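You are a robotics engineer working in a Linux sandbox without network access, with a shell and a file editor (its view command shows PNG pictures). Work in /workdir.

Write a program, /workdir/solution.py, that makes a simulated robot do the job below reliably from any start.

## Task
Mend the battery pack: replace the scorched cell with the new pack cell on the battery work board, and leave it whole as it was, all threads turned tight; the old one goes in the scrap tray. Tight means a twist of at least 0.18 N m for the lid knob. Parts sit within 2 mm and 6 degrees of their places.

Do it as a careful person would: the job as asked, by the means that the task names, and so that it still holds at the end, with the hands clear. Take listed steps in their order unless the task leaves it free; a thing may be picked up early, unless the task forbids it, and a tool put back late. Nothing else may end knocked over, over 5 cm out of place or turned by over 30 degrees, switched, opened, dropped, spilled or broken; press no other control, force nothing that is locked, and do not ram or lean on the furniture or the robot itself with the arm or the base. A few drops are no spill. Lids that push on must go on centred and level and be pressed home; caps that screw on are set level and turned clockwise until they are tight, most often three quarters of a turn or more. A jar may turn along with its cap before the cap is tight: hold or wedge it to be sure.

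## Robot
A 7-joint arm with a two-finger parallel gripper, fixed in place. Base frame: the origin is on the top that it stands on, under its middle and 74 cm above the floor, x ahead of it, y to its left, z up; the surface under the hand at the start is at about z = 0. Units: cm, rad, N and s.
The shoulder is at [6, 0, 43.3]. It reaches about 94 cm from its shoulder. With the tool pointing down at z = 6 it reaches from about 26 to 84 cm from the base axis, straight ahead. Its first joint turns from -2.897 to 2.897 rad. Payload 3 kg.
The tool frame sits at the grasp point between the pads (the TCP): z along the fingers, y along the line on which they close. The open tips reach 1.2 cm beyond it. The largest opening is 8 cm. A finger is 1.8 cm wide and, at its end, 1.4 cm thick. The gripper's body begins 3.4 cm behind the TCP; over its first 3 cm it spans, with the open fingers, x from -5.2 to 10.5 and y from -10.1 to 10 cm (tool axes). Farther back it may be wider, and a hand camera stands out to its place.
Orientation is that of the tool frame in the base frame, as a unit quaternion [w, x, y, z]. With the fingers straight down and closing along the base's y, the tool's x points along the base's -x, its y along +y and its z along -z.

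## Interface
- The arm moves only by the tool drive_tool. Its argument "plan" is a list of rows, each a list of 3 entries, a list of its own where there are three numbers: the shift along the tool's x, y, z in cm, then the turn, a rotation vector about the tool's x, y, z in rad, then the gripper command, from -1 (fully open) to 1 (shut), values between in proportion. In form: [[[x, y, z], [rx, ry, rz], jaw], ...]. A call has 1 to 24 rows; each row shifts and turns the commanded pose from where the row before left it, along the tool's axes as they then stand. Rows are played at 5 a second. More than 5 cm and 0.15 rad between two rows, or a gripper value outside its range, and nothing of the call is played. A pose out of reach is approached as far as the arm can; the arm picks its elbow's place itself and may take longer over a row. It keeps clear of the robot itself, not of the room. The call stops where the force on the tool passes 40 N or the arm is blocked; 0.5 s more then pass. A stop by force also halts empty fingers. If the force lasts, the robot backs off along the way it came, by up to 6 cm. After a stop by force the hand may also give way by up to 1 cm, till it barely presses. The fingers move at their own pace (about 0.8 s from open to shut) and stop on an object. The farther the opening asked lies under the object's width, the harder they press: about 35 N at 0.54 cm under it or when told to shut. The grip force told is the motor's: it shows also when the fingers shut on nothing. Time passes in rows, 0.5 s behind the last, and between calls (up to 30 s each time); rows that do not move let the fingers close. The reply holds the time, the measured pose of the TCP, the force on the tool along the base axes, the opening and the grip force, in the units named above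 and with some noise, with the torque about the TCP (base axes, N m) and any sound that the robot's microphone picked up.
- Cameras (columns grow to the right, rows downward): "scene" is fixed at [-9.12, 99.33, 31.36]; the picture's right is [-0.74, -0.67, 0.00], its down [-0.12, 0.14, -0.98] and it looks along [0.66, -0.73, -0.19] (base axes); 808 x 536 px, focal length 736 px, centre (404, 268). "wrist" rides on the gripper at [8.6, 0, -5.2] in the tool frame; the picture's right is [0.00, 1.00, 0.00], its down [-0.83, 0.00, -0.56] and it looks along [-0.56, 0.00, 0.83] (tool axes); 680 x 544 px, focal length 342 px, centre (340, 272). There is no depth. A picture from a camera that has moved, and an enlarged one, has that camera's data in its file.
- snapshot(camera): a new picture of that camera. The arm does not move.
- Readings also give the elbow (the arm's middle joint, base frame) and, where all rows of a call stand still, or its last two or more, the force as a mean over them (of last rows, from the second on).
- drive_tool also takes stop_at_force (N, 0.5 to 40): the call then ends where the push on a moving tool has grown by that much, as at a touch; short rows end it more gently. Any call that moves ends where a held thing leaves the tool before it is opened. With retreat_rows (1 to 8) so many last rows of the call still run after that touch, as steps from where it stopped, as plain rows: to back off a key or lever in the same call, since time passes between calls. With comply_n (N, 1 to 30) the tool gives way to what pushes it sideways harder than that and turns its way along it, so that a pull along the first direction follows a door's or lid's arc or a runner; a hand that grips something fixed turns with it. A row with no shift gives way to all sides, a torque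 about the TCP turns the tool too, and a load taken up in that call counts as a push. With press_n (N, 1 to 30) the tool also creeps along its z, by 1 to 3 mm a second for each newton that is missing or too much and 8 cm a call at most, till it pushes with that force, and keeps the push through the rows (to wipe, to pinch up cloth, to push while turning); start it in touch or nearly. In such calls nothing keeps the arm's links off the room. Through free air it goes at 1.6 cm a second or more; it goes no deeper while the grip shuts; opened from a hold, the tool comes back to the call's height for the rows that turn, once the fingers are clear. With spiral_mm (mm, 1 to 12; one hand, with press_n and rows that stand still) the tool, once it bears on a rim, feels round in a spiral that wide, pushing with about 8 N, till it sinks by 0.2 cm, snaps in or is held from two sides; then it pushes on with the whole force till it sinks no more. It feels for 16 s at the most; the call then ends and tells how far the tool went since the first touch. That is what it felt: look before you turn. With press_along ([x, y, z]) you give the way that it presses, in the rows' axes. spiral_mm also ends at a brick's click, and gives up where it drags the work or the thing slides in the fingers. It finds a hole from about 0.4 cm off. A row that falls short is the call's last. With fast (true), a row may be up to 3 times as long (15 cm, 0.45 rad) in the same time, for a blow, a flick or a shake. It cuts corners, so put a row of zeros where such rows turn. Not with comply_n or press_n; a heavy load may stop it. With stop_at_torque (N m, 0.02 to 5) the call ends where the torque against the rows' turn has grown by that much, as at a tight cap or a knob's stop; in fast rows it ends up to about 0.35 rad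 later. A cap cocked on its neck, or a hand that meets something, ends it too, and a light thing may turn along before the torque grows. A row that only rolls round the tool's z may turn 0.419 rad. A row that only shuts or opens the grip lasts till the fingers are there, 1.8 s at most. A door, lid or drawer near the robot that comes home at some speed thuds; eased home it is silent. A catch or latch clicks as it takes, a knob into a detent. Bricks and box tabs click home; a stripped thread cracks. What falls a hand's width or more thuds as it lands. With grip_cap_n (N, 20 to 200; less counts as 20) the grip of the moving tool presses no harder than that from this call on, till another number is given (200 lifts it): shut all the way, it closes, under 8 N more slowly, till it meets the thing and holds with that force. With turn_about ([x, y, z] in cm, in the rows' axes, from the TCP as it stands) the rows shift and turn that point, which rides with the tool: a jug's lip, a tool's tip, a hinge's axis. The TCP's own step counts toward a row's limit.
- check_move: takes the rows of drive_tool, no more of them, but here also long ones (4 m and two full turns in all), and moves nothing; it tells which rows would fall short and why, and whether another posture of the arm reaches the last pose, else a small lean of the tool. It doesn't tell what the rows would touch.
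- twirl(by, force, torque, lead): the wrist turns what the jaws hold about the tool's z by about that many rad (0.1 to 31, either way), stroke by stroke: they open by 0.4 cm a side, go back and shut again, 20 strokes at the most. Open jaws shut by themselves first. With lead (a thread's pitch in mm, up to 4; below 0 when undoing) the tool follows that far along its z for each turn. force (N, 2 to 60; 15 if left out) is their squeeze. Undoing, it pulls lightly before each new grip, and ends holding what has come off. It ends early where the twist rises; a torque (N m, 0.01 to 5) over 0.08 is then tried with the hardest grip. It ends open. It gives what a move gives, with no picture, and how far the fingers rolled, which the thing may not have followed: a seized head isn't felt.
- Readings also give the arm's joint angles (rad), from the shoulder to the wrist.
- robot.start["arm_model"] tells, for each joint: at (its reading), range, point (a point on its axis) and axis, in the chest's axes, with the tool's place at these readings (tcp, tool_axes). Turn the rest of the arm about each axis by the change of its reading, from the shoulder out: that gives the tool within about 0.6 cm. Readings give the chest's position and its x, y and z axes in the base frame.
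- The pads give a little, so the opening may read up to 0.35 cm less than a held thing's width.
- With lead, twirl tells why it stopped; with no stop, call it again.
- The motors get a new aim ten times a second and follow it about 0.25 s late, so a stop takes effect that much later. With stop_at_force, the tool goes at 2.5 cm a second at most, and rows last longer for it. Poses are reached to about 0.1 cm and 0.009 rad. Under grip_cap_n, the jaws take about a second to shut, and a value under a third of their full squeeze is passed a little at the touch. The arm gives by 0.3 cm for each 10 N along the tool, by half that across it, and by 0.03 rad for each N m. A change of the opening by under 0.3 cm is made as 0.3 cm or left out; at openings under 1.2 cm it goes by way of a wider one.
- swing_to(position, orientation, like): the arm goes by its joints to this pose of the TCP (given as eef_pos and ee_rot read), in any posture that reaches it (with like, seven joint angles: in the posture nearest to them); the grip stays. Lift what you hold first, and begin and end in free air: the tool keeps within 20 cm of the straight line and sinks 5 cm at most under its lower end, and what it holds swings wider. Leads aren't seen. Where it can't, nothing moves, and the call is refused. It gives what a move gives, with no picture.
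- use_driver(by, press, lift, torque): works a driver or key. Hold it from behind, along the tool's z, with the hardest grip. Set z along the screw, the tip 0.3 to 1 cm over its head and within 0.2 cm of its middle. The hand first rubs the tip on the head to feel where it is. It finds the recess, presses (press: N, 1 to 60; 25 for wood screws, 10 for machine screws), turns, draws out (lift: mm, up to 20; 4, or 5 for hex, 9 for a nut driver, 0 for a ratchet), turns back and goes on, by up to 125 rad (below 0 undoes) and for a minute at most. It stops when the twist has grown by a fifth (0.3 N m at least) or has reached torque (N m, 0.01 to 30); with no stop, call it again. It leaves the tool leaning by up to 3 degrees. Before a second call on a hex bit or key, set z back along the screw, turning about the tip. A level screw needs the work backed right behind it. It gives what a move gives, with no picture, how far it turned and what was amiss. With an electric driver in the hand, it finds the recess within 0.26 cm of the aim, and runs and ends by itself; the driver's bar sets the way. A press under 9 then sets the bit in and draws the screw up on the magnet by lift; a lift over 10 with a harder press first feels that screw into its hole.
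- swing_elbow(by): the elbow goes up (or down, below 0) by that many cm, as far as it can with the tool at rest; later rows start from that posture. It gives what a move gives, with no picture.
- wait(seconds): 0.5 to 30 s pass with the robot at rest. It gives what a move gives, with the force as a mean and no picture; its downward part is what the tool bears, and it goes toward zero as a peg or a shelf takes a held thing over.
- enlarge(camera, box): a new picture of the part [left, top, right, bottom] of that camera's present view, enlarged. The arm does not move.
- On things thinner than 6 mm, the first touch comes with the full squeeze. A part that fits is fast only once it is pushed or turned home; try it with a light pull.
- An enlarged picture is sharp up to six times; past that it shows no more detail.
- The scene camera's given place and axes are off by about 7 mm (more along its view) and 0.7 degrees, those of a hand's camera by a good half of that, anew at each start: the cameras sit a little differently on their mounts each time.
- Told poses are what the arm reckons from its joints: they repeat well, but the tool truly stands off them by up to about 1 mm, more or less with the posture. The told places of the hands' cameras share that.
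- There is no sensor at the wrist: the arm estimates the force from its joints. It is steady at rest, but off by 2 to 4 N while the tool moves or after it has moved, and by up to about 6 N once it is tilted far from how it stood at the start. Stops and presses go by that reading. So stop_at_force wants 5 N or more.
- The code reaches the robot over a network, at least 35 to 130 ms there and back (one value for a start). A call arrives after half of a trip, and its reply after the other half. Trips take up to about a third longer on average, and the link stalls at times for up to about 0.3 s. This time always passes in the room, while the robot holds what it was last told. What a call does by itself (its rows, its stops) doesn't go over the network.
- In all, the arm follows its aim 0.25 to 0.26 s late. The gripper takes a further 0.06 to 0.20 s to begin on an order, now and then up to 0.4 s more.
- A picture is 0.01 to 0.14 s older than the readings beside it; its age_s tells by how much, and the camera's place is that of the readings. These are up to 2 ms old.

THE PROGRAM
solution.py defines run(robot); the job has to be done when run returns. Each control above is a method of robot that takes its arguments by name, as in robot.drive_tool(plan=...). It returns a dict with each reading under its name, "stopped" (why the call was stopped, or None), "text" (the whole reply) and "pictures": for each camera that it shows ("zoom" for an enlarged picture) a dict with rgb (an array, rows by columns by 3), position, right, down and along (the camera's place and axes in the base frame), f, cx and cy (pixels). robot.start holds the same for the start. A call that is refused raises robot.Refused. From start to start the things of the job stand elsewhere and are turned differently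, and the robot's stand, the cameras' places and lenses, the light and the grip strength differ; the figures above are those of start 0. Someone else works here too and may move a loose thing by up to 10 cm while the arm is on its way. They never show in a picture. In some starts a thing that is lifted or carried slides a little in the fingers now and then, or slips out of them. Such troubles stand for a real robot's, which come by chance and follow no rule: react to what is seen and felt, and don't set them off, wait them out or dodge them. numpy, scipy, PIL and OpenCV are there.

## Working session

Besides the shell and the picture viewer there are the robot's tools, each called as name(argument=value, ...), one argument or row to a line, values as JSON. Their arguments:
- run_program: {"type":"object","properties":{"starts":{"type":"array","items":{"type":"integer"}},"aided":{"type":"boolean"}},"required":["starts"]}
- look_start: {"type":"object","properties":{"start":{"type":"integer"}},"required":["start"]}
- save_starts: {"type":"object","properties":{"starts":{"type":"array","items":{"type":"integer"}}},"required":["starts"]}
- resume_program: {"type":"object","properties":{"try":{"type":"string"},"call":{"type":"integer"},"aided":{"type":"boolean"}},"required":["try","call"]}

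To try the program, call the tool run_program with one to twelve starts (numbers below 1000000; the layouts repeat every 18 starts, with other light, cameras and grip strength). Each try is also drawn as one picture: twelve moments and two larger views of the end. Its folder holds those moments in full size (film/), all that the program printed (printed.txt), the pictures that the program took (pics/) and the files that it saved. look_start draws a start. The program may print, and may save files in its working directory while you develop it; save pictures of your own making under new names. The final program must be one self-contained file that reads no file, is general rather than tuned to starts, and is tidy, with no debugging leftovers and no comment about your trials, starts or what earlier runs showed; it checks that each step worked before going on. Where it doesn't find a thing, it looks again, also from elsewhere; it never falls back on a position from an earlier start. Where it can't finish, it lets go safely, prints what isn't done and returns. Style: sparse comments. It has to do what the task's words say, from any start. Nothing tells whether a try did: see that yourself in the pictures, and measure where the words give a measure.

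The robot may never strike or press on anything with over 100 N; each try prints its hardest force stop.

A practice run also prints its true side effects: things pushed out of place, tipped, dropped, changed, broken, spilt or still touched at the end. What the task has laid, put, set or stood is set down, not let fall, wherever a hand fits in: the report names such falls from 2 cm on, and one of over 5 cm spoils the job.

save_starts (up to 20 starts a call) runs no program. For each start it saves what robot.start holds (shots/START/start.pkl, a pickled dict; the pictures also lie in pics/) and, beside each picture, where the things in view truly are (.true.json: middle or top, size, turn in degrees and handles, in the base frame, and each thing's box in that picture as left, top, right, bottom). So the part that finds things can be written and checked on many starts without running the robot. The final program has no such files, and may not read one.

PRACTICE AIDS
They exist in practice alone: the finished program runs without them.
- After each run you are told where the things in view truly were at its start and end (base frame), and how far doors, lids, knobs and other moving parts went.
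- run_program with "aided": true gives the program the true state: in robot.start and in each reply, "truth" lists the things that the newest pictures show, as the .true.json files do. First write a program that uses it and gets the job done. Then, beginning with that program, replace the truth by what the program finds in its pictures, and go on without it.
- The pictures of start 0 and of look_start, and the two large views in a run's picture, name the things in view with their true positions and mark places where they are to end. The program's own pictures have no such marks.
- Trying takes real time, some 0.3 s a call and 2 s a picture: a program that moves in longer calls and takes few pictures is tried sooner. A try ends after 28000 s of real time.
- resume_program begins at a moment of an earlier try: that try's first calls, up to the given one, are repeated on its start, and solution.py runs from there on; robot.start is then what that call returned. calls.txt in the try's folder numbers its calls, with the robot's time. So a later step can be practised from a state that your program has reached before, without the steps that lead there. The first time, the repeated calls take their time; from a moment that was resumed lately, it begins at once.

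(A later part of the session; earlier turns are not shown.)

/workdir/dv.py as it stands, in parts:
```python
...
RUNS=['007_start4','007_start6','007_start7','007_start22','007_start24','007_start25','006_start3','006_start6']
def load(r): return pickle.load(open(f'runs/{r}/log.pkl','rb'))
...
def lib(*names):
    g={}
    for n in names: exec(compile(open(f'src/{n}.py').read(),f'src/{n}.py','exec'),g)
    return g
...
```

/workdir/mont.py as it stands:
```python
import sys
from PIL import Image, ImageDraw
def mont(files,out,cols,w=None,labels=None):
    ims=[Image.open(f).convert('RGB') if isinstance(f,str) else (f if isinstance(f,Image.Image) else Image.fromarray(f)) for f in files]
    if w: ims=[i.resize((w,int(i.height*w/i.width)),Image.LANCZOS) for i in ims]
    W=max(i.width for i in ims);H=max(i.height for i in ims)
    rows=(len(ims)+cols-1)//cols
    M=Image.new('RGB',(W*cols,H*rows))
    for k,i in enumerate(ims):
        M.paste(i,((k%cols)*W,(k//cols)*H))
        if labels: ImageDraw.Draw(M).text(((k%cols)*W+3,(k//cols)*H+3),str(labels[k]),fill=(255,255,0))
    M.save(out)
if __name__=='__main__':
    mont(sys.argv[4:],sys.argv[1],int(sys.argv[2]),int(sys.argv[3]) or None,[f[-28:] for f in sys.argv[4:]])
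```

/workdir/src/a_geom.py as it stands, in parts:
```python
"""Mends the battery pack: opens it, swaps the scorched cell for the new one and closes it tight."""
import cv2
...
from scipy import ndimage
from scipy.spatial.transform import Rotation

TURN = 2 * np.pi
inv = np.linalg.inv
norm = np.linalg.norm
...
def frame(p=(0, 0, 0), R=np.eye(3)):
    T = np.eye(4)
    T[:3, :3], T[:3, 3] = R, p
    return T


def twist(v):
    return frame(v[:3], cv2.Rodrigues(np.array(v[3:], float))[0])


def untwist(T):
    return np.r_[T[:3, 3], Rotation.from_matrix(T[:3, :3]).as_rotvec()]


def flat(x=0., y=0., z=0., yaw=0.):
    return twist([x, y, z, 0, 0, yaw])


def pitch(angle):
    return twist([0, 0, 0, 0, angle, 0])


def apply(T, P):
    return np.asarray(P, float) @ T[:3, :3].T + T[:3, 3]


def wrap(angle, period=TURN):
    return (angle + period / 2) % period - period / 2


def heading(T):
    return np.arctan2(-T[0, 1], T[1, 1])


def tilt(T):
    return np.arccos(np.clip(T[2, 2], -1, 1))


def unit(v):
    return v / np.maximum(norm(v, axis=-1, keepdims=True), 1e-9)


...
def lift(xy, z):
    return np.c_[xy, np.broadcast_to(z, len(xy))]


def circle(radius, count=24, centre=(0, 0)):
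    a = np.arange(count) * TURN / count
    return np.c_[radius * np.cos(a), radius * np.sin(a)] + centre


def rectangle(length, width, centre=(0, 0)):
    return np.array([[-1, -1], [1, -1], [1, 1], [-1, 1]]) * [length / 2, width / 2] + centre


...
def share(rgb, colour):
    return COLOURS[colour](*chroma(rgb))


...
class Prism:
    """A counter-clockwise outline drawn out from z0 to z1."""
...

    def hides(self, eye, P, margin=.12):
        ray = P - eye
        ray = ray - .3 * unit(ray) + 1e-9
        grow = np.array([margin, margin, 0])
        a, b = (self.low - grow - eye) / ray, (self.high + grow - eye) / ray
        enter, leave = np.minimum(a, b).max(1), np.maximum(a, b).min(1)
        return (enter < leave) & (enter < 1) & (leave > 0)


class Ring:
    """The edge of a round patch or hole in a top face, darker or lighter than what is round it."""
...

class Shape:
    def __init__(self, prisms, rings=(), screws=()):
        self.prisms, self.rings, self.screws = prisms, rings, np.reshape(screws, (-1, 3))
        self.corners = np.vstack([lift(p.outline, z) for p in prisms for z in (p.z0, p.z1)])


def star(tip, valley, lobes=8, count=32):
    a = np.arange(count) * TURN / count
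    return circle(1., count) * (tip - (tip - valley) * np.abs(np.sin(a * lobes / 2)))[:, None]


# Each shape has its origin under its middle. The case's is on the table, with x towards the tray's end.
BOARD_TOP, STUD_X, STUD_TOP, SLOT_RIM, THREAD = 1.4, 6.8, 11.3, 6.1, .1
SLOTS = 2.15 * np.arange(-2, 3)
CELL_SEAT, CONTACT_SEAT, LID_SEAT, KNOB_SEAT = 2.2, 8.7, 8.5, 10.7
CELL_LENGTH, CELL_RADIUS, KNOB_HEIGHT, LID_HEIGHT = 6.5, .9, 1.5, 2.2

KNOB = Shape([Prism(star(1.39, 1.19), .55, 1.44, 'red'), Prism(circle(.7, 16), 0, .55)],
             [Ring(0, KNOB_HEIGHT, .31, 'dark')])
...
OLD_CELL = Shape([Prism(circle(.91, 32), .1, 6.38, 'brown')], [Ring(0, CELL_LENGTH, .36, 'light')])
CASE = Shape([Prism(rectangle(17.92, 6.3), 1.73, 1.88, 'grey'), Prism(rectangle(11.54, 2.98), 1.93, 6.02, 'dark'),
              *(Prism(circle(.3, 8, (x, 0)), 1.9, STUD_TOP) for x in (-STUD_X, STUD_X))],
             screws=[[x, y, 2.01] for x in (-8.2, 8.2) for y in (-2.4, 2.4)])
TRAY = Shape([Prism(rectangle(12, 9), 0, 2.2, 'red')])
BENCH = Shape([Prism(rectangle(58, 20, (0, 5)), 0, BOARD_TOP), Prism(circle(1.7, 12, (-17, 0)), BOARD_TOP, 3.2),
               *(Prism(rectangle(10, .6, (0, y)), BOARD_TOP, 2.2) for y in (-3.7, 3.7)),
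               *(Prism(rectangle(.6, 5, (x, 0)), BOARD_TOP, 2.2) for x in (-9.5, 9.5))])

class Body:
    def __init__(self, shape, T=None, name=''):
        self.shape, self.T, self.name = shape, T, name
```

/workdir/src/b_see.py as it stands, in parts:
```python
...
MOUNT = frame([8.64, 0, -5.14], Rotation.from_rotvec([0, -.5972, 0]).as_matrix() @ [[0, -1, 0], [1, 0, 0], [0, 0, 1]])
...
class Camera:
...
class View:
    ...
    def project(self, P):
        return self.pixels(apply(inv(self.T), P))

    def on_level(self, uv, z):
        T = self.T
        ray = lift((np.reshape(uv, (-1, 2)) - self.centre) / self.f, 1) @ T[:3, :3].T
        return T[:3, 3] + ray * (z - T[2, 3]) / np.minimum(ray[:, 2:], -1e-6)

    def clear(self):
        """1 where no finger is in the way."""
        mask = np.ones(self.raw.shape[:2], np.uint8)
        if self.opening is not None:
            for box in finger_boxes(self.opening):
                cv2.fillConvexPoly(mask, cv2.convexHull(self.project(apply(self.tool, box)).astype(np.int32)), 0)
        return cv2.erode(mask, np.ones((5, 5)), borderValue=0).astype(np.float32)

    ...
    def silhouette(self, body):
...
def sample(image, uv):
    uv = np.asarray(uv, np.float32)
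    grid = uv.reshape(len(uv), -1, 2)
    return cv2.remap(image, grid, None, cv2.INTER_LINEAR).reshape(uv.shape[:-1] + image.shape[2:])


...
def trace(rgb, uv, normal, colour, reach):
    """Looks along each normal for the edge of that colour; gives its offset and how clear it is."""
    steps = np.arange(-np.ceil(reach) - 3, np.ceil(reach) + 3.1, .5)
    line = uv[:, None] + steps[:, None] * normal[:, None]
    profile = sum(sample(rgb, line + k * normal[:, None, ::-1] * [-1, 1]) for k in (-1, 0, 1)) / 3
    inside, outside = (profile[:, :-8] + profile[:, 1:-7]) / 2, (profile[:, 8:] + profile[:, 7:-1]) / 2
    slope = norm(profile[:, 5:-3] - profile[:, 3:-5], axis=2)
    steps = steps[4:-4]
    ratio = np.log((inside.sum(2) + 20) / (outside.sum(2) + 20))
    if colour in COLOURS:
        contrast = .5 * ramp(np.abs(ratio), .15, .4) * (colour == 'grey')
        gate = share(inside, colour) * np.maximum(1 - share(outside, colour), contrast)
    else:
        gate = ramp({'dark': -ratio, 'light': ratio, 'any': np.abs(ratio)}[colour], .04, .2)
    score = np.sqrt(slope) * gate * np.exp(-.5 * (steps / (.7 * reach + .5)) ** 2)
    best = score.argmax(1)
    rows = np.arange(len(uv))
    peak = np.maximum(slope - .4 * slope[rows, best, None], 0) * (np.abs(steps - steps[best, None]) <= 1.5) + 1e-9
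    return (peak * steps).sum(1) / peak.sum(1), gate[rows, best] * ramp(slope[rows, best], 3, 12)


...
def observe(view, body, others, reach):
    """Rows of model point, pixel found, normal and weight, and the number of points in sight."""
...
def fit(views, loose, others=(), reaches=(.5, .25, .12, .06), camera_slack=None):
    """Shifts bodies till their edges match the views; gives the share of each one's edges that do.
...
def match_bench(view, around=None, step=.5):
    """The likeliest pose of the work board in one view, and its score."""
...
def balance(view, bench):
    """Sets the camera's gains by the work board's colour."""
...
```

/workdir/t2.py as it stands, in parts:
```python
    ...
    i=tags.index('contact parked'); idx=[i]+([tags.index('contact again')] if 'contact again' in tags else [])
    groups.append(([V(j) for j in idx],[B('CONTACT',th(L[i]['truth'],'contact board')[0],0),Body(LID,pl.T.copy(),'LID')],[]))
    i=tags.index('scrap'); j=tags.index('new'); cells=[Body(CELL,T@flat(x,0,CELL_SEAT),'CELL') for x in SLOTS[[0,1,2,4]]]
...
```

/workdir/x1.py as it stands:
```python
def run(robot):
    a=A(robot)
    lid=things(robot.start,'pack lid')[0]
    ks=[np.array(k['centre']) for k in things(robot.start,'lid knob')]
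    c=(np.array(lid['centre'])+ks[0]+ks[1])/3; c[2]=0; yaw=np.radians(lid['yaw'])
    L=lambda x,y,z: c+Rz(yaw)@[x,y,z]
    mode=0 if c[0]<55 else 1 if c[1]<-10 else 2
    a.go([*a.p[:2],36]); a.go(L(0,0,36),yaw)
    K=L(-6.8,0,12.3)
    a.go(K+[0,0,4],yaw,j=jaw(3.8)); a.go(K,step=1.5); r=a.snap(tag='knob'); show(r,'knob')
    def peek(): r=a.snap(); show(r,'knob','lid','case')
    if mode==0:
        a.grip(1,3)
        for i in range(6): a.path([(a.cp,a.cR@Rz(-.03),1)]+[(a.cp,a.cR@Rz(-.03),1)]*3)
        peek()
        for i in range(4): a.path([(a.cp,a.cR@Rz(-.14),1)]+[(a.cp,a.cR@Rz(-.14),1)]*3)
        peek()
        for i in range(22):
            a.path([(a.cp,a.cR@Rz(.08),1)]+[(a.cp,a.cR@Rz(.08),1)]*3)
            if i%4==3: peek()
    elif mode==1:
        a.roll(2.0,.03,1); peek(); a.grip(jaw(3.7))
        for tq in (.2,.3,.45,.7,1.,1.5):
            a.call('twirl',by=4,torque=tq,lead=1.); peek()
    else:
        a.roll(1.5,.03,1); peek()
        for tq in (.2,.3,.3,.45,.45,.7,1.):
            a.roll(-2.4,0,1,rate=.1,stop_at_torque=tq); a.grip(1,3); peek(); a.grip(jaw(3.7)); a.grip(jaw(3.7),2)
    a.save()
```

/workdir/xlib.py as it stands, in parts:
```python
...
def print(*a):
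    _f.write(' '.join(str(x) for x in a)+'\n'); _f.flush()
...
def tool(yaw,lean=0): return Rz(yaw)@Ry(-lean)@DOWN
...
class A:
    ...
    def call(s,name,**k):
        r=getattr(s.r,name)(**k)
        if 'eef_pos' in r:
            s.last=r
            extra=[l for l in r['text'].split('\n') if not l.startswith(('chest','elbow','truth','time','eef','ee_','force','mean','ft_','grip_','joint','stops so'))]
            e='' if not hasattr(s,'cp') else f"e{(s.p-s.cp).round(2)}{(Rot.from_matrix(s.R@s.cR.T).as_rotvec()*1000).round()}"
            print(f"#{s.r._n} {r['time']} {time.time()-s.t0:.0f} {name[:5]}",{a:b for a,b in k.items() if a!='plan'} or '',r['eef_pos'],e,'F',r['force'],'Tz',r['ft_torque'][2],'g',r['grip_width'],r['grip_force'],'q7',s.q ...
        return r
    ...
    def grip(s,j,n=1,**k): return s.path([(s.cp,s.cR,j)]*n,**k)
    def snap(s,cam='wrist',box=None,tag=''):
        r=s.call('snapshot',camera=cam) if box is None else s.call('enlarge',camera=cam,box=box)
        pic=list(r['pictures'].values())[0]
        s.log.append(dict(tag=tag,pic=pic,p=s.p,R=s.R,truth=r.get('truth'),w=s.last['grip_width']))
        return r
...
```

View /workdir/v/a.png

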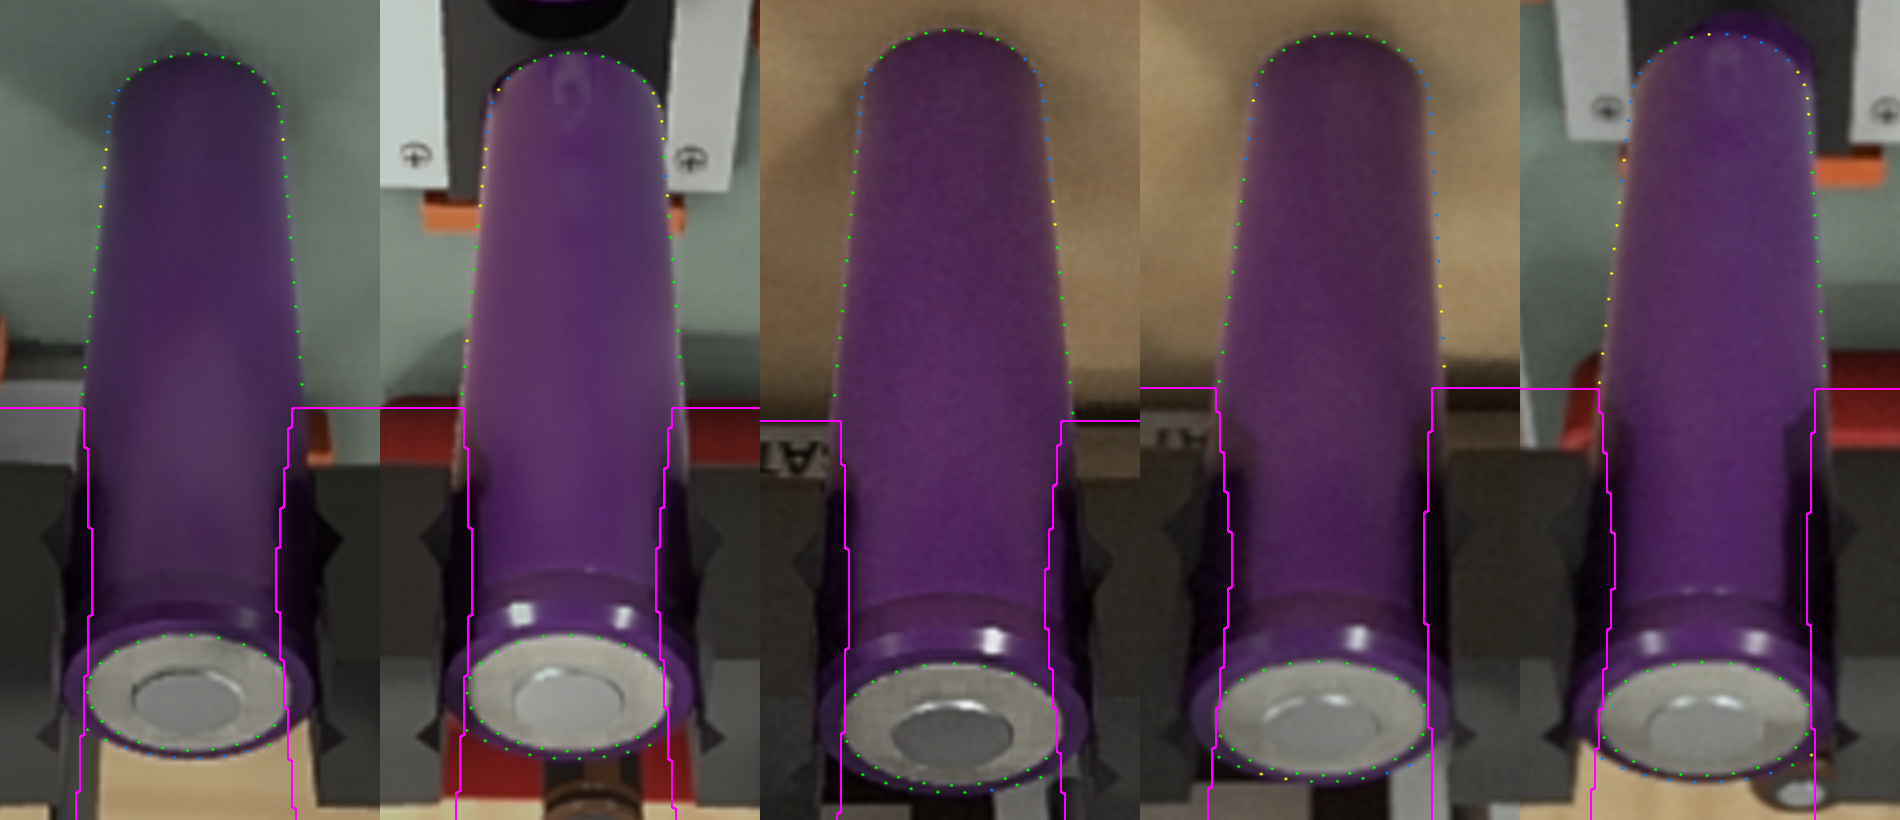

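```bash
cd /workdir; python3 - <<'E'
s=open('src/b_see.py').read()
s=s.replace("""    steps = np.arange(-np.ceil(reach) - 3, np.ceil(reach) + 3.1, .5)
""","""    steps = np.arange(-np.ceil(reach) - 4.5, np.ceil(reach) + 3.1, .5)
""").replace("""    inside, outside = (profile[:, :-8] + profile[:, 1:-7]) / 2, (profile[:, 8:] + profile[:, 7:-1]) / 2
""","""    deep, profile, steps = profile[:, :-11], profile[:, 3:], steps[3:]
    inside, outside = (profile[:, :-8] + profile[:, 1:-7]) / 2, (profile[:, 8:] + profile[:, 7:-1]) / 2
""").replace("""        gate = share(inside, colour) * np.maximum(1 - share(outside, colour), contrast)
""","""        gate = np.maximum(share(inside, colour), .7 * share(deep, colour))
        gate *= np.maximum(1 - share(outside, colour), contrast)
""")
open('src/b_see.py','w').write(s)
E
cat > t5.py <<'E'
from t1 import *
cams=pickle.load(open('cams.pkl','rb'))
DOWN=pitch(np.pi)
D=[];O=[]
for r,(fix,gain) in zip(RUNS,cams):
    L=load(r); cam=Camera(); cam.gain=gain; cam.fix=inv(MOUNT)@flat(z=-.055)@MOUNT@fix
    for i,e in enumerate(L):
        if e['tag']=='knob up':
            v=View(e['pic'],cam,e['w']); b=Body(KNOB); best=None
            for a in np.arange(0,np.pi/4,.13):
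                b.T=v.tool@DOWN@flat(z=-1.6,yaw=a); q=fit([v],[(b,[.3,.1,.1,0,0,.1],v.tool)],reaches=(.3,.15))[0]
                if best is None or q>best[0]: best=(q,b.T)
            D.append((v,best[1]))
        if e['tag'] in('old held','old up','new over','new held') and e['w']>1.5:
            v=View(e['pic'],cam,e['w']); b=Body(OLD_CELL if 'old' in e['tag'] else CELL,v.tool@DOWN@flat(z=-6.1)); q=fit([v],[(b,[.5,.1,.5,.02,.1,0],v.tool)],reaches=(.4,.25,.12,.06))[0]
            if e['tag']!='old held': print(e['tag'],round(q,2),untwist(inv(v.tool@DOWN)@b.T)*[1,1,1,57.3,57.3,57.3])
for tip,val,z0,z1 in [(1.39,1.19,.55,1.44),(1.39,1.19,.55,1.47),(1.39,1.19,.5,1.44),(1.39,1.19,.6,1.44),(1.39,1.19,.6,1.47),(1.385,1.185,.58,1.45),(1.4,1.2,.6,1.44),(1.39,1.19,.55,1.41)]:
    sh=Shape([Prism(star(tip,val),z0,z1,'red')],KNOB.rings); o=[]
    for v,T in D:
        b=Body(sh,T); fit([v],[(b,[.5,.1,.5,.005,.1,.05],v.tool)],reaches=(.25,.12,.06)); rows,_=observe(v,b,[],.06)
        m=((v.project(apply(b.T,rows[:,:3]))-rows[:,3:5])*rows[:,5:7]).sum(1)
        o.append(np.r_[untwist(inv(v.tool@DOWN)@b.T@flat(yaw=-heading(b.T)+heading(v.tool)))[:5]*[1,1,1,57.3,57.3],np.abs(m).mean()])
    print(tip,val,z0,z1,np.mean(o,0),np.std(o,0))
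E
python3 t5.py; ls runs/007_start4/pics | head -5
```

```text
old up 0.56 [-0.005  0.012 -5.892 -0.267 -1.501  0.   ]
new held 0.89 [-0.053 -0.021 -6.043 -0.44  -0.003  0.   ]
new over 0.9 [-0.092 -0.01  -6.022 -0.399  0.052 -0.   ]
old up 0.47 [-0.287  0.202 -5.879  1.94  -0.491  0.   ]
new held 0.86 [ 0.003  0.116 -6.158  1.125 -0.038  0.   ]
new over 0.92 [-0.028  0.121 -6.128  1.185 -0.143  0.   ]
old up 0.53 [-0.056 -0.043 -5.889 -0.223 -1.668  0.   ]
new held 0.84 [-0.042  0.075 -6.158  0.852 -0.342 -0.   ]
old up 0.61 [-0.03   0.123 -5.965  0.857 -1.215  0.   ]
new held 0.91 [ 0.106  0.008 -6.039 -0.119 -0.155 -0.   ]
new over 0.81 [ 0.049  0.022 -6.008 -0.098 -0.075 -0.   ]
old up 0.47 [-0.096  0.06  -5.94   0.427 -1.607 -0.   ]
new held 0.93 [ 0.043  0.005 -6.096 -0.013 -0.265  0.   ]
new over 0.79 [-0.035  0.011 -6.048  0.002 -0.324  0.   ]
old up 0.41 [ 0.022  0.127 -5.772  0.974 -2.579 -0.   ]
new held 0.73 [ 0.155 -0.043 -6.033 -0.508 -0.192 -0.   ]
new over 0.65 [ 0.105 -0.015 -6.024 -0.326  0.046  0.   ]
1.39 1.19 0.55 1.44 [ 0.055  0.004 -1.637 -0.001 -1.426  0.264] [0.067 0.012 0.043 0.012 0.108 0.032]
1.39 1.19 0.55 1.47 [ 0.031  0.004 -1.646 -0.003 -0.282  0.344] [0.069 0.012 0.046 0.011 0.138 0.03 ]
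1.39 1.19 0.5 1.44 [ 0.23   0.001 -1.734  0.001 -1.938  0.367] [0.072 0.009 0.047 0.013 0.17  0.062]
1.39 1.19 0.6 1.44 [-0.132  0.008 -1.532 -0.001 -0.875  0.253] [0.067 0.018 0.043 0.01  0.107 0.025]
1.39 1.19 0.6 1.47 [-0.161  0.007 -1.538 -0.003  0.29   0.354] [0.069 0.018 0.043 0.014 0.113 0.025]
1.385 1.185 0.58 1.45 [-0.087  0.006 -1.563 -0.001 -0.736  0.261] [0.065 0.016 0.043 0.01  0.105 0.027]
1.4 1.2 0.6 1.44 [-0.097  0.007 -1.556 -0.001 -0.796  0.293] [0.066 0.017 0.043 0.01  0.106 0.027]
1.39 1.19 0.55 1.41 [ 0.084  0.004 -1.633  0.002 -2.601  0.239] [0.067 0.012 0.042 0.019 0.104 0.024]
000_scene.json
000_scene.png
000_wrist.json
000_wrist.png
003_wrist.json
```

```bash
cd /workdir; python3 - <<'E'
s=open('src/a_geom.py').read()
a=s.index("class Shape:"); b=s.index("def star(")
s=s[:a]+'''class Shape:
    """Prisms with their markings. A turn about z by 1 / order of the circle leaves the thing as it was."""

    def __init__(self, prisms, rings=(), screws=(), order=1, width=0., holds=(), rests=()):
        self.prisms, self.rings, self.screws = prisms, rings, np.reshape(screws, (-1, 3))
        self.order, self.width, self.holds, self.rests = order, width, holds, (np.eye(4), *rests)
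        self.colours = {p.colour for p in prisms} - {None}
        self.corners = np.vstack([lift(p.outline, z) for p in prisms for z in (p.z0, p.z1)])
        self.middle = (self.corners.min(0) + self.corners.max(0)) / 2
        self.boxes = np.array([[p.low, p.high] for p in prisms])
        self.skin = np.vstack([p.skin() for p in prisms])

    def variants(self, T):
        return [T @ flat(yaw=TURN * i / self.order) for i in range(self.order)]


'''+s[b:]
s=s.replace('''    def hides(self''','''    def skin(self):
        step = .4 if max(self.high - self.low) < 20 else 1.
        x, y = np.meshgrid(*(np.arange(a + step / 2, b, step) for a, b in zip(self.low[:2], self.high[:2])))
        face = np.c_[x.ravel(), y.ravel()]
        face = face[(((face[:, None] - self.outline) * self.out).sum(2) < 0).all(1)]
        rim = self.rim[::1 + len(self.outline) // 16]
        return np.vstack([lift(np.vstack([face, rim]), z) for z in (self.z0, self.z1)]
                         + [lift(rim[::2], z) for z in self.levels[1::2]])

    def hides(self''')
a=s.index("KNOB = Shape"); b=s.index("CASE = Shape")
s=s[:a]+'''ON_SIDE, ON_END, INVERTED = twist([0, 0, 0, np.pi / 2, 0, 0]), pitch(np.pi / 2), pitch(np.pi)

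KNOB = Shape([Prism(star(1.39, 1.19), .565, 1.47, 'red'), Prism(circle(.7, 16), 0, .565)],
             [Ring(0, KNOB_HEIGHT, .31, 'dark')], order=8, width=2.65, holds=[1.6], rests=[ON_END, INVERTED])
LID = Shape([Prism(rectangle(16.16, 3.59), 0, 2.17, 'grey')],
            [Ring(x, LID_HEIGHT, .355, 'any') for x in (-STUD_X, STUD_X)], width=3.6, holds=[1.6],
            rests=[ON_SIDE, INVERTED])
CONTACT = Shape([Prism(rectangle(15.14, 2.57), .2, .41, 'green'), Prism(rectangle(3.42, 1.56), .45, 1.44, 'yellow')],
                [Ring(x, .41, .37, 'any') for x in (-STUD_X, STUD_X)], width=1.52, holds=[1.7], rests=[INVERTED])
CELL = Shape([Prism(circle(.91, 32), .1, 6.38, 'purple')], [Ring(0, 6.45, .68, 'light')],
             order=24, width=1.76, holds=[6., 6.7], rests=[ON_END])
OLD_CELL = Shape([Prism(circle(.91, 32), .1, 6.38, 'brown')], [Ring(0, CELL_LENGTH, .36, 'light')],
                 order=24, width=1.76, holds=[6.1, 6.7], rests=[ON_END])
'''+s[b:]
s=s.replace('''        self.shape, self.T, self.name = shape, T, name
''','''        self.shape, self.T, self.name = shape, T, name

    @property
    def middle(self):
        return apply(self.T, self.shape.middle)
''')
s=s.replace('''

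class Body:''','''LEAFLET = np.array([[x, min(15.3 + .3 * rise, 24) + 2 * max(rise - 28, 0), min(rise, 28)]
                    for x in np.arange(-32, 32.1, 2) for rise in np.arange(0, 38, 1.5)])


class Body:''')
open('src/a_geom.py','w').write(s)
E
cat > src/c_arm.py <<'E'


# Moving

DOWN = pitch(np.pi)
SHOULDER = np.array([6, 0, 43.3])


class Trouble(Exception):
    """The job cannot go on."""


class Lost(Exception):
    """The held part has left the fingers."""


def upright(p, yaw):
    return flat(*p, yaw) @ DOWN


def mid_heading(p):
    """The tool's heading at p with the last joint in the middle of its range."""
    return np.arctan2(p[1], p[0] - SHOULDER[0]) + .785


def wrist_turn(tool):
    return wrap(heading(tool) - mid_heading(apply(tool, [0, 0, -21])))


def stretch(tool):
    """How far the arm has to reach from its shoulder to its wrist."""
    to_wrist = apply(tool, [0, 0, -21]) - SHOULDER
    along = to_wrist @ tool[:3, 2]
    return np.hypot(along, np.sqrt(max(to_wrist @ to_wrist - along ** 2, 0)) - 8.8)


def reachable(tool):
    return 24 < stretch(tool) < 70 and abs(wrist_turn(tool)) < 2.72


def glide(start, goal, step):
    """Poses from start to goal, eased at both ends, the way round that the wrist can turn."""
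    yaws = heading(start), heading(goal)
    turn = wrap(yaws[1] - yaws[0])
    turn += TURN * np.round((wrist_turn(goal) - wrist_turn(start) - turn) / TURN)
    lean = flat(yaw=-yaws[0]) @ frame(R=start[:3, :3])
    bend = untwist(flat(yaw=-yaws[1]) @ frame(R=goal[:3, :3]) @ inv(lean))
    shift = goal[:3, 3] - start[:3, 3]
    rows = max(norm(shift) / step, (abs(turn) + norm(bend)) / .14)
    count = int(np.ceil(rows)) + (2 if rows > 1.5 else 0)
    pace = np.ones(max(count, 1))
    if count > 3:
        pace[[1, -2]], pace[[0, -1]] = .7, .3
    return [flat(*start[:3, 3] + s * shift, yaws[0] + s * turn) @ twist(s * bend) @ lean
            for s in np.cumsum(pace) / pace.sum()]


class Arm:
    def __init__(self, robot):
        self.robot, self.camera, self.holding = robot, Camera(), None
        self.offset, self.jaw, self.reply = np.zeros(6), -1., robot.start
        self.aim = self.reading

    @property
    def reading(self):
        w, x, y, z = self.reply['ee_rot']
        return frame(self.reply['eef_pos'], Rotation.from_quat([x, y, z, w]).as_matrix())

    @property
    def pose(self):
        """The tool's pose, made to agree with the told poses of its camera."""
        T = self.reading
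        return frame(T[:3, 3] + self.offset[:3], (twist(self.offset) @ T)[:3, :3])

    @property
    def opening(self):
        return self.reply['grip_width']

    def look(self):
        view = View(self.robot.snapshot(camera='wrist')['pictures']['wrist'], self.camera, self.opening)
        offset = untwist(view.tool @ inv(self.reading))
        offset[:3] = view.tool[:3, 3] - self.reading[:3, 3]
        self.offset += (offset - self.offset) * (.4 if self.offset.any() else 1)
        return view

    def play(self, rows, **options):
        """Plays rows of shift and turn; False where the arm stopped short."""
        for first in range(0, len(rows), 24):
            start, plan = self.aim, []
            for row in rows[first:first + 24]:
                plan.append([list(map(float, row[:3])), list(map(float, row[3:])), self.jaw])
                self.aim = self.aim @ twist(row)
            self.reply = self.robot.drive_tool(plan=plan, **options)
            stopped, here = self.reply['stopped'], self.reading
            lag = untwist(inv(self.aim) @ here)
            astray = norm(lag[:3]) > 1.2 or norm(lag[3:]) > .1
            if stopped and 'on the row' in self.reply['text'] and 'stop_at_torque' not in options:
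                way = unit(self.aim[:3, 3] - start[:3, 3])
                self.aim = frame(start[:3, 3] + way * (way @ (here - start)[:3, 3]), self.aim[:3, :3])
            elif 'press_n' in options:
                self.aim = frame(here[:3, 3], self.aim[:3, :3])
            elif stopped or astray:
                self.aim = here
            if self.holding and (self.opening < self.holding - .5 or 'left the tool' in self.reply['text']):
                self.holding = None
                raise Lost
            if stopped or astray:
                return False
        return True

    def follow(self, poses, **options):
        rows, aim = [], self.aim
        for pose in poses:
            step = untwist(inv(aim) @ pose)
            rows.append(np.r_[step[:3].round(2), step[3:].round(3)])
            aim = aim @ twist(rows[-1])
        return self.play(rows, **options)

    def resync(self):
        lag = untwist(inv(self.aim) @ self.reading)
        if norm(lag[:3]) > .3 or norm(lag[3:]) > .025:
            self.aim = self.reading

    def go(self, *goals, step=4., **options):
        poses = [self.aim]
        for goal in goals:
            poses += glide(poses[-1], goal, step)
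        return self.follow(poses[1:], **options)

    def rise(self, height, step=1., **options):
        return self.go(flat(z=height) @ self.aim, step=step, **options)

    def settle(self, goal, point=(0, 0, 0), turn=False):
        """Corrects the aim till a point of the tool, and if asked its heading, are where they are at goal."""
        for _ in range(7):
            here = apply(self.pose, point)
            miss, yaw = apply(goal, point) - here, turn * wrap(heading(goal) - heading(self.pose))
            if norm(miss[:2]) < .03 and abs(miss[2]) < .08 and abs(yaw) < .003:
                return
            miss = .75 * miss * min(1, .5 / norm(miss))
            self.follow([flat(*here + miss, .75 * yaw) @ flat(*-here) @ self.aim])

    def roll(self, angle, rise=0., rate=.41, **options):
        """Rolls the tool counter-clockwise as seen from above."""
        count = int(np.ceil(abs(angle) / rate))
        marks = np.linspace(0, 1, count + 1)[:, None] * [0, 0, -rise, 0, 0, -angle]
        return self.play(np.diff(np.c_[marks[:, :3].round(2), marks[:, 3:].round(3)], axis=0), **options)

    def stay(self, rows=1, **options):
        return self.play(np.zeros((rows, 6)), **options)

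    def open(self, width):
        self.holding, jaw = None, float(np.clip(1 - width / 4, -1, 1))
        if jaw != self.jaw:
            self.jaw = jaw
            self.stay()

    def close(self, **options):
        self.jaw = 1.
        self.stay(2, **options)
        return self.opening


def hand_boxes(opening):
    """The hand as boxes in the tool frame."""
    half = opening / 2
    boxes = [[[-2.5, -10.1, -5], [2.5, 10.1, -3.4]], [[-3.2, -10.4, -11], [3.2, 10.4, -5]],
             [[-5.2, -1.7, -11], [0, 1.7, -4.6]], [[7.4, -1.6, -9], [10.5, 1.6, -4.6]],
             [[0, -1.6, -11], [11.8, 1.6, -6.2]], [[-8, -8, -32], [8, 8, -11]]]
    for inner, outer, x, back, tip in ((0, 1.45, .92, -1, 1.2), (.3, 2.8, 1.1, -3.4, -1)):
        boxes += [[[-x, half + inner, back], [x, half + outer, tip]], [[-x, -half - outer, back], [x, -half - inner, tip]]]
    return np.array(boxes)


class Space:
    """The table and what stands on it."""

    def __init__(self, points):
        self.points = points.astype(np.float32)

    def gaps(self, T, boxes):
        """How far each box, given in the frame T, is from the nearest thing."""
        centres, halves = boxes.mean(1), (boxes[:, 1] - boxes[:, 0]) / 2
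        world, extents = apply(T, centres), halves @ np.abs(T[:3, :3]).T
        gaps = world[:, 2] - extents[:, 2]
        around = ((self.points > (world - extents).min(0) - 3) & (self.points < (world + extents).max(0) + 3)).all(1)
        if around.any():
            local = apply(inv(T), self.points[around])
            outside = np.maximum(np.abs(local - centres[:, None]) - halves[:, None], 0)
            gaps = np.minimum(gaps, np.sqrt((outside ** 2).sum(2).min(1)))
        return np.minimum(gaps, 3)

    def cost(self, tool, opening):
        """How cramped and awkward a pose of the hand is; infinite where it does not fit."""
        if not reachable(tool):
            return np.inf
        gaps = self.gaps(tool, hand_boxes(opening))
        if gaps.min() < .17:
            return np.inf
        return np.exp(-gaps / .6).sum() + .03 * wrist_turn(tool) ** 2 + .1 * max(stretch(tool) - 66, 0)
E
cat > src/d_job.py <<'E'


# The job

STROKE = 5.4
ON_GROUND = [1, 1, .03, 0, 0, .3]


def spot(view, shape, known, level, allowed):
    """Resting poses that explain a patch of the shape's colour in the view, best first, with their scores."""
    rgb, valid = view.rgb, view.clear() > 0
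    for body in known:
        if body.shape.colours & shape.colours or body.shape in (CASE, LID, TRAY):
            valid &= cv2.dilate(view.silhouette(body), np.ones((5, 5))) == 0
    mask = np.max([cv2.GaussianBlur(share(rgb, colour), (0, 0), 1) for colour in shape.colours], 0) > .5
    mask = ndimage.binary_fill_holes(ndimage.binary_opening(mask, iterations=2 if shape is LID else 1)) & valid
    labels, count = ndimage.label(mask)
    found = []
    for label in np.flatnonzero(np.bincount(labels.ravel())[1:] > 40) + 1:
        patch = labels == label
        centre = np.argwhere(patch).mean(0)[::-1]
        if not allowed(view.on_level(centre, BOARD_TOP + 2)[0]):
            continue
        for rest in shape.rests:
            corners = apply(rest, shape.corners)
            rest = flat(*-apply(rest, shape.middle)[:2], -corners[:, 2].min()) @ rest
            height = np.ptp(corners[:, 2]) / 2
            best = (0, None)
            for yaw in np.arange(0, np.pi, .1) if shape.order == 1 or abs(rest[2, 2]) < .5 else [0]:
                uv = centre
                for _ in range(2):
                    z = level(view.on_level(uv, BOARD_TOP + height)[0])
                    body = Body(shape, flat(*view.on_level(uv, z + height)[0, :2], z, yaw) @ rest)
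                    drawn = (view.silhouette(body) > 0) & valid
                    moments = cv2.moments(drawn.view(np.uint8))
                    if not .4 < moments['m00'] / patch.sum() < 3:
                        break
                    uv = uv + centre - np.array([moments['m10'], moments['m01']]) / moments['m00']
                else:
                    best = max(best, ((drawn & patch).sum() / (drawn | patch).sum(), body.T), key=lambda b: b[0])
            if best[0] > .5 and allowed(best[1][:3, 3]):
                found.append(best)
    return sorted(found, key=lambda b: -b[0])


class Job:
    def __init__(self, robot):
        self.robot, self.arm = robot, Arm(robot)
        self.bench, self.case = Body(BENCH), Body(CASE)
        self.tray, self.lid = Body(TRAY, name='scrap tray'), Body(LID, name='lid')
        self.contact, self.new = Body(CONTACT, name='contact board'), Body(CELL, name='new cell')
        self.old, self.cells = Body(OLD_CELL, name='scorched cell'), []
        self.knobs = [Body(KNOB, name='lid knob') for _ in range(2)]
        self.held = self.grip = self.ground = None

    # What stands where

    def things(self, *without):
        bodies = (self.bench, self.case, self.tray, self.lid, self.contact, self.new, self.old, *self.cells, *self.knobs)
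        return [body for body in bodies if body.T is not None and body not in without]

    def space(self, *without):
        points = [apply(body.T, body.shape.skin) for body in self.things(self.held, *without)]
        return Space(np.vstack([apply(self.bench.T, LEAFLET), *points]))

    def local(self, P):
        return apply(inv(self.bench.T), P)

    def level(self, p):
        """The height of what a thing at p would rest on."""
        x, y, _ = self.local(p)
        return BOARD_TOP if abs(x) < 29 and abs(y - 5) < 10 else 0.

    def in_work_area(self, p):
        x, y, _ = self.local(p)
        return abs(x) < 50 and -30 < y < (15.3 if abs(x) < 26 else 22)

    def seat(self, x, z):
        return self.case.T @ flat(x, 0, z)

    # Getting about

    def travel(self, goal, step=None):
        """Goes up, across and down to goal, as low as leaves room for the hand and what it holds."""
        arm, space = self.arm, self.space()
        arm.resync()
        boxes = hand_boxes(arm.opening)

        def room(tool):
            gap = space.gaps(tool, boxes).min()
            return min(gap, space.gaps(tool @ self.grip, self.held.shape.boxes).min()) if self.held else gap

        margin = min(1.2, max(.45, min(room(arm.aim), room(goal)) - .05))
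        for z in np.arange(max(arm.aim[2, 3], goal[2, 3]), 46):
            over = [frame([*T[:2, 3], z], T[:3, :3]) for T in (arm.aim, goal)]
            if all(room(tool) > margin for tool in [over[0], *glide(*over, .8)]):
                break
        else:
            raise Trouble('there is no free way for the hand')
        legs = [T for T, before in zip([*over, goal], [arm.aim, *over]) if not np.allclose(T, before, atol=2e-3)]
        if not arm.go(*legs, step=step or (2.5 if self.held else 3.5)):
            raise Trouble('the arm did not get through')

    def view_of(self, p, height, yaw):
        """A picture of the place p from above, facing as nearly along yaw as there is room for."""
        space = self.space()
        for back, extra, turn in sorted(((back, extra, turn) for back in (0, 5, 10, 16) for extra in (0, 6, 14)
                                         for turn in np.arange(-3, 3.1, .5)),
                                        key=lambda option: option[0] + option[1] + 12 * abs(option[2])):
            tool = flat(p[0], p[1], height + extra, yaw + turn) @ flat(-back) @ DOWN
            if reachable(tool) and space.gaps(tool, hand_boxes(8)).min() > 1.5:
                self.travel(tool)
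                return self.arm.look()
        raise Trouble('a place cannot be looked at')

    # Finding things

    def find_bench(self):
        arm, scene = self.arm, Camera()
        arm.open(8)
        arm.rise(max(38 - arm.aim[2, 3], 0), step=3)
        for attempt in range(8):
            if attempt % 4 == 0:
                score, T = match_bench(View(self.robot.snapshot(camera='scene')['pictures']['scene'], scene), step=1.)
            else:
                azimuth = (attempt % 4 - 2) * .9
                p = (flat(yaw=azimuth) @ flat(45, 0, 45))[:3, 3]
                arm.go(upright(p, azimuth))
                score, T = match_bench(arm.look(), step=1.)
            if score < .9:
                continue
            tools = [T @ flat(z=38, yaw=yaw) @ DOWN for yaw in (0, np.pi / 2, np.pi)]
            tools = [tool for tool in tools if reachable(tool)]
            if tools and arm.go(min(tools, key=lambda tool: abs(wrist_turn(tool)))):
                view = arm.look()
                balance(view, match_bench(view, T)[1])
                score, T = match_bench(view, T, .3)
                if score > 1.1:
                    self.assume_pack(T)
                    return view
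        raise Trouble('the battery pack was not found')

    def assume_pack(self, T):
        self.bench.T = self.case.T = T
        self.lid.T = self.seat(0, LID_SEAT)
        for knob, x in zip(self.knobs, (-STUD_X, STUD_X)):
            knob.T = self.seat(x, KNOB_SEAT)

    def survey(self):
        """Measures the pack and the hand camera's mount together from views all round, and maps the bench."""
        views = [self.find_bench()]
        stands = [(-4, -11, 28, np.pi / 2), (4, -1, 21, -np.pi / 2), (-7, 1, 19, 0), (6, -3, 19, np.pi), (0, 0, 16.5, 0)]
        stands = [self.bench.T @ flat(*stand) @ DOWN for stand in stands]
        for tool in sorted(stands, key=wrist_turn):
            views.append(self.view_of(tool[:3, 3], tool[2, 3], heading(tool)))
        mount = [.4, .4, .4, .01, .01, .01]
        fit(views, [(knob, [1, 1, 0, 0, 0, 0]) for knob in self.knobs], [self.lid], (1., .7, .5, .3), mount)
        a, b = (knob.T[:2, 3] for knob in self.knobs)
        self.assume_pack(flat(*(a + b) / 2, 0, np.arctan2(*(b - a)[::-1])))
        for knob in self.knobs:
            self.align_lobes(knob, views)
        loose = [(body, [1, 1, 0, 0, 0, .1]) for body in (*self.knobs, self.lid, self.case)]
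        shares = fit(views, loose, [self.bench], (.3, .2, .12, .06), mount)
        if min(shares) < .4 or norm(self.case.T[:3, 3] - self.bench.T[:3, 3]) > .3:
            raise Trouble('the battery pack could not be measured')
        self.contact.T = self.seat(0, CONTACT_SEAT)
        self.cells = [Body(CELL, self.seat(x, CELL_SEAT)) for x in SLOTS]
        self.map_ground(views)
        for body in (self.tray, self.new):
            if not self.recognise(body, views):
                self.search(body)

    def map_ground(self, views):
        """Notes, on a grid round the pack, the height of bare table and bare board."""
        xs, ys = np.arange(-45, 45.1), np.arange(-22, 15.1)
        x, y = np.meshgrid(xs, ys)
        on_board = (np.abs(x) < 29) & (np.abs(y - 5) < 10)
        self.ground = np.full(x.shape, np.nan)
        for colour, z, where in (('wood', 0, ~on_board), ('board', BOARD_TOP, on_board)):
            for view in views:
                image = cv2.GaussianBlur(share(cv2.blur(view.rgb, (3, 3)), colour) * view.clear(), (0, 0), 1.5)
                self.ground[where & (view.plan(image, self.bench.T @ flat(z=z), xs, ys) > .7)] = z

    def is_bare(self, P, z):
        i, j = np.round(self.local(P)[:, 1::-1] + [22, 45]).astype(int).T
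        inside = (i >= 0) & (i < self.ground.shape[0]) & (j >= 0) & (j < self.ground.shape[1])
        return inside.all() and (self.ground[i, j] == z).all()

    def align_lobes(self, knob, views):
        trials = []
        for yaw in np.arange(4) * TURN / 32:
            trial = Body(KNOB, knob.T @ flat(yaw=yaw))
            quality = fit(views, [(trial, [.3, .3, 0, 0, 0, .1])], self.things(knob), (.3, .12, .06))[0]
            trials.append((quality, trial.T))
        quality, knob.T = max(trials, key=lambda trial: trial[0])
        return quality

    def measure(self, body, views, reach=.5):
        """Corrects the pose of a resting thing; False, with the pose kept, where it is not seen there."""
        before = body.T
        pivot = flat(*body.middle)
        slack = [1, 1, 0, 0, 0, .3 * (body.shape.order < 9 or tilt(body.T) > 1)]
        quality = fit(views, [(body, slack, pivot)], self.things(body), (reach, reach / 2, .12, .06))[0]
        if body.shape is KNOB and tilt(body.T) < .3:
            quality = self.align_lobes(body, views)
        if quality < .45:
            body.T = before
        return quality >= .45

    def recognise(self, body, views):
        """Picks the thing out of the views, wherever it is."""
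        before, trials = body.T, []
        for view in views:
            for overlap, T in spot(view, body.shape, self.things(body), self.level, self.in_work_area)[:3]:
                trial = Body(body.shape, T)
                slack = [1, 1, 0, 0, 0, .3 * (body.shape.order < 9 or tilt(T) > 1)]
                quality = fit(views, [(trial, slack, flat(*trial.middle))], self.things(body))[0]
                trials.append((overlap * quality, trial.T))
        score, T = max(trials, key=lambda trial: trial[0], default=(0, None))
        if score < .25:
            return False
        if before is not None and body.shape.order == 1 and T[:3, 0] @ before[:3, 0] < 0:
            T = T @ flat(yaw=np.pi)
        body.T = T
        return True

    def search(self, body):
        """Looks for a thing where it was last, and then all over the bench."""
        along = heading(self.bench.T)
        stands = [(apply(self.bench.T, [x, y, 0]), 28, along + yaw) for x, y, yaw in
                  ((0, -13, np.pi / 2), (0, 3, -np.pi / 2), (-18, 2, np.pi), (18, 2, 0), (-24, -13, np.pi / 2),
                   (24, -13, np.pi / 2), (-10, 4, 0), (10, 4, np.pi))]
        if body.T is not None:
            stands = [(body.middle, 22, heading(self.arm.aim) + turn) for turn in (0, 2.5)] + stands
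        before, body.T = body.T, None
        self.arm.open(8)
        for stand in stands:
            view = self.view_of(*stand)
            body.T = before
            if self.recognise(body, [view]):
                closer = self.view_of(body.middle, 17, heading(view.tool) + 1)
                if self.recognise(body, [view, closer]) and self.measure(body, [closer]):
                    return
            body.T = None
        raise Trouble(f'the {body.name} was not found')

    def inspect_case(self):
        """Looks along the pack with an empty hand and measures where the case now stands."""
        for attempt in range(3):
            yaws = heading(self.case.T) + np.array([0, np.pi])
            yaw = min(yaws, key=lambda yaw: abs(wrap(yaw - heading(self.arm.aim))))
            view = self.view_of(self.case.T[:3, 3], 16.5 + 3 * attempt, yaw + attempt * np.pi / 2)
            if self.measure(self.case, [view], .3 + .3 * attempt):
                return view
        raise Trouble('the case is not where it was')

    # Taking and leaving

    def grasps(self, body):
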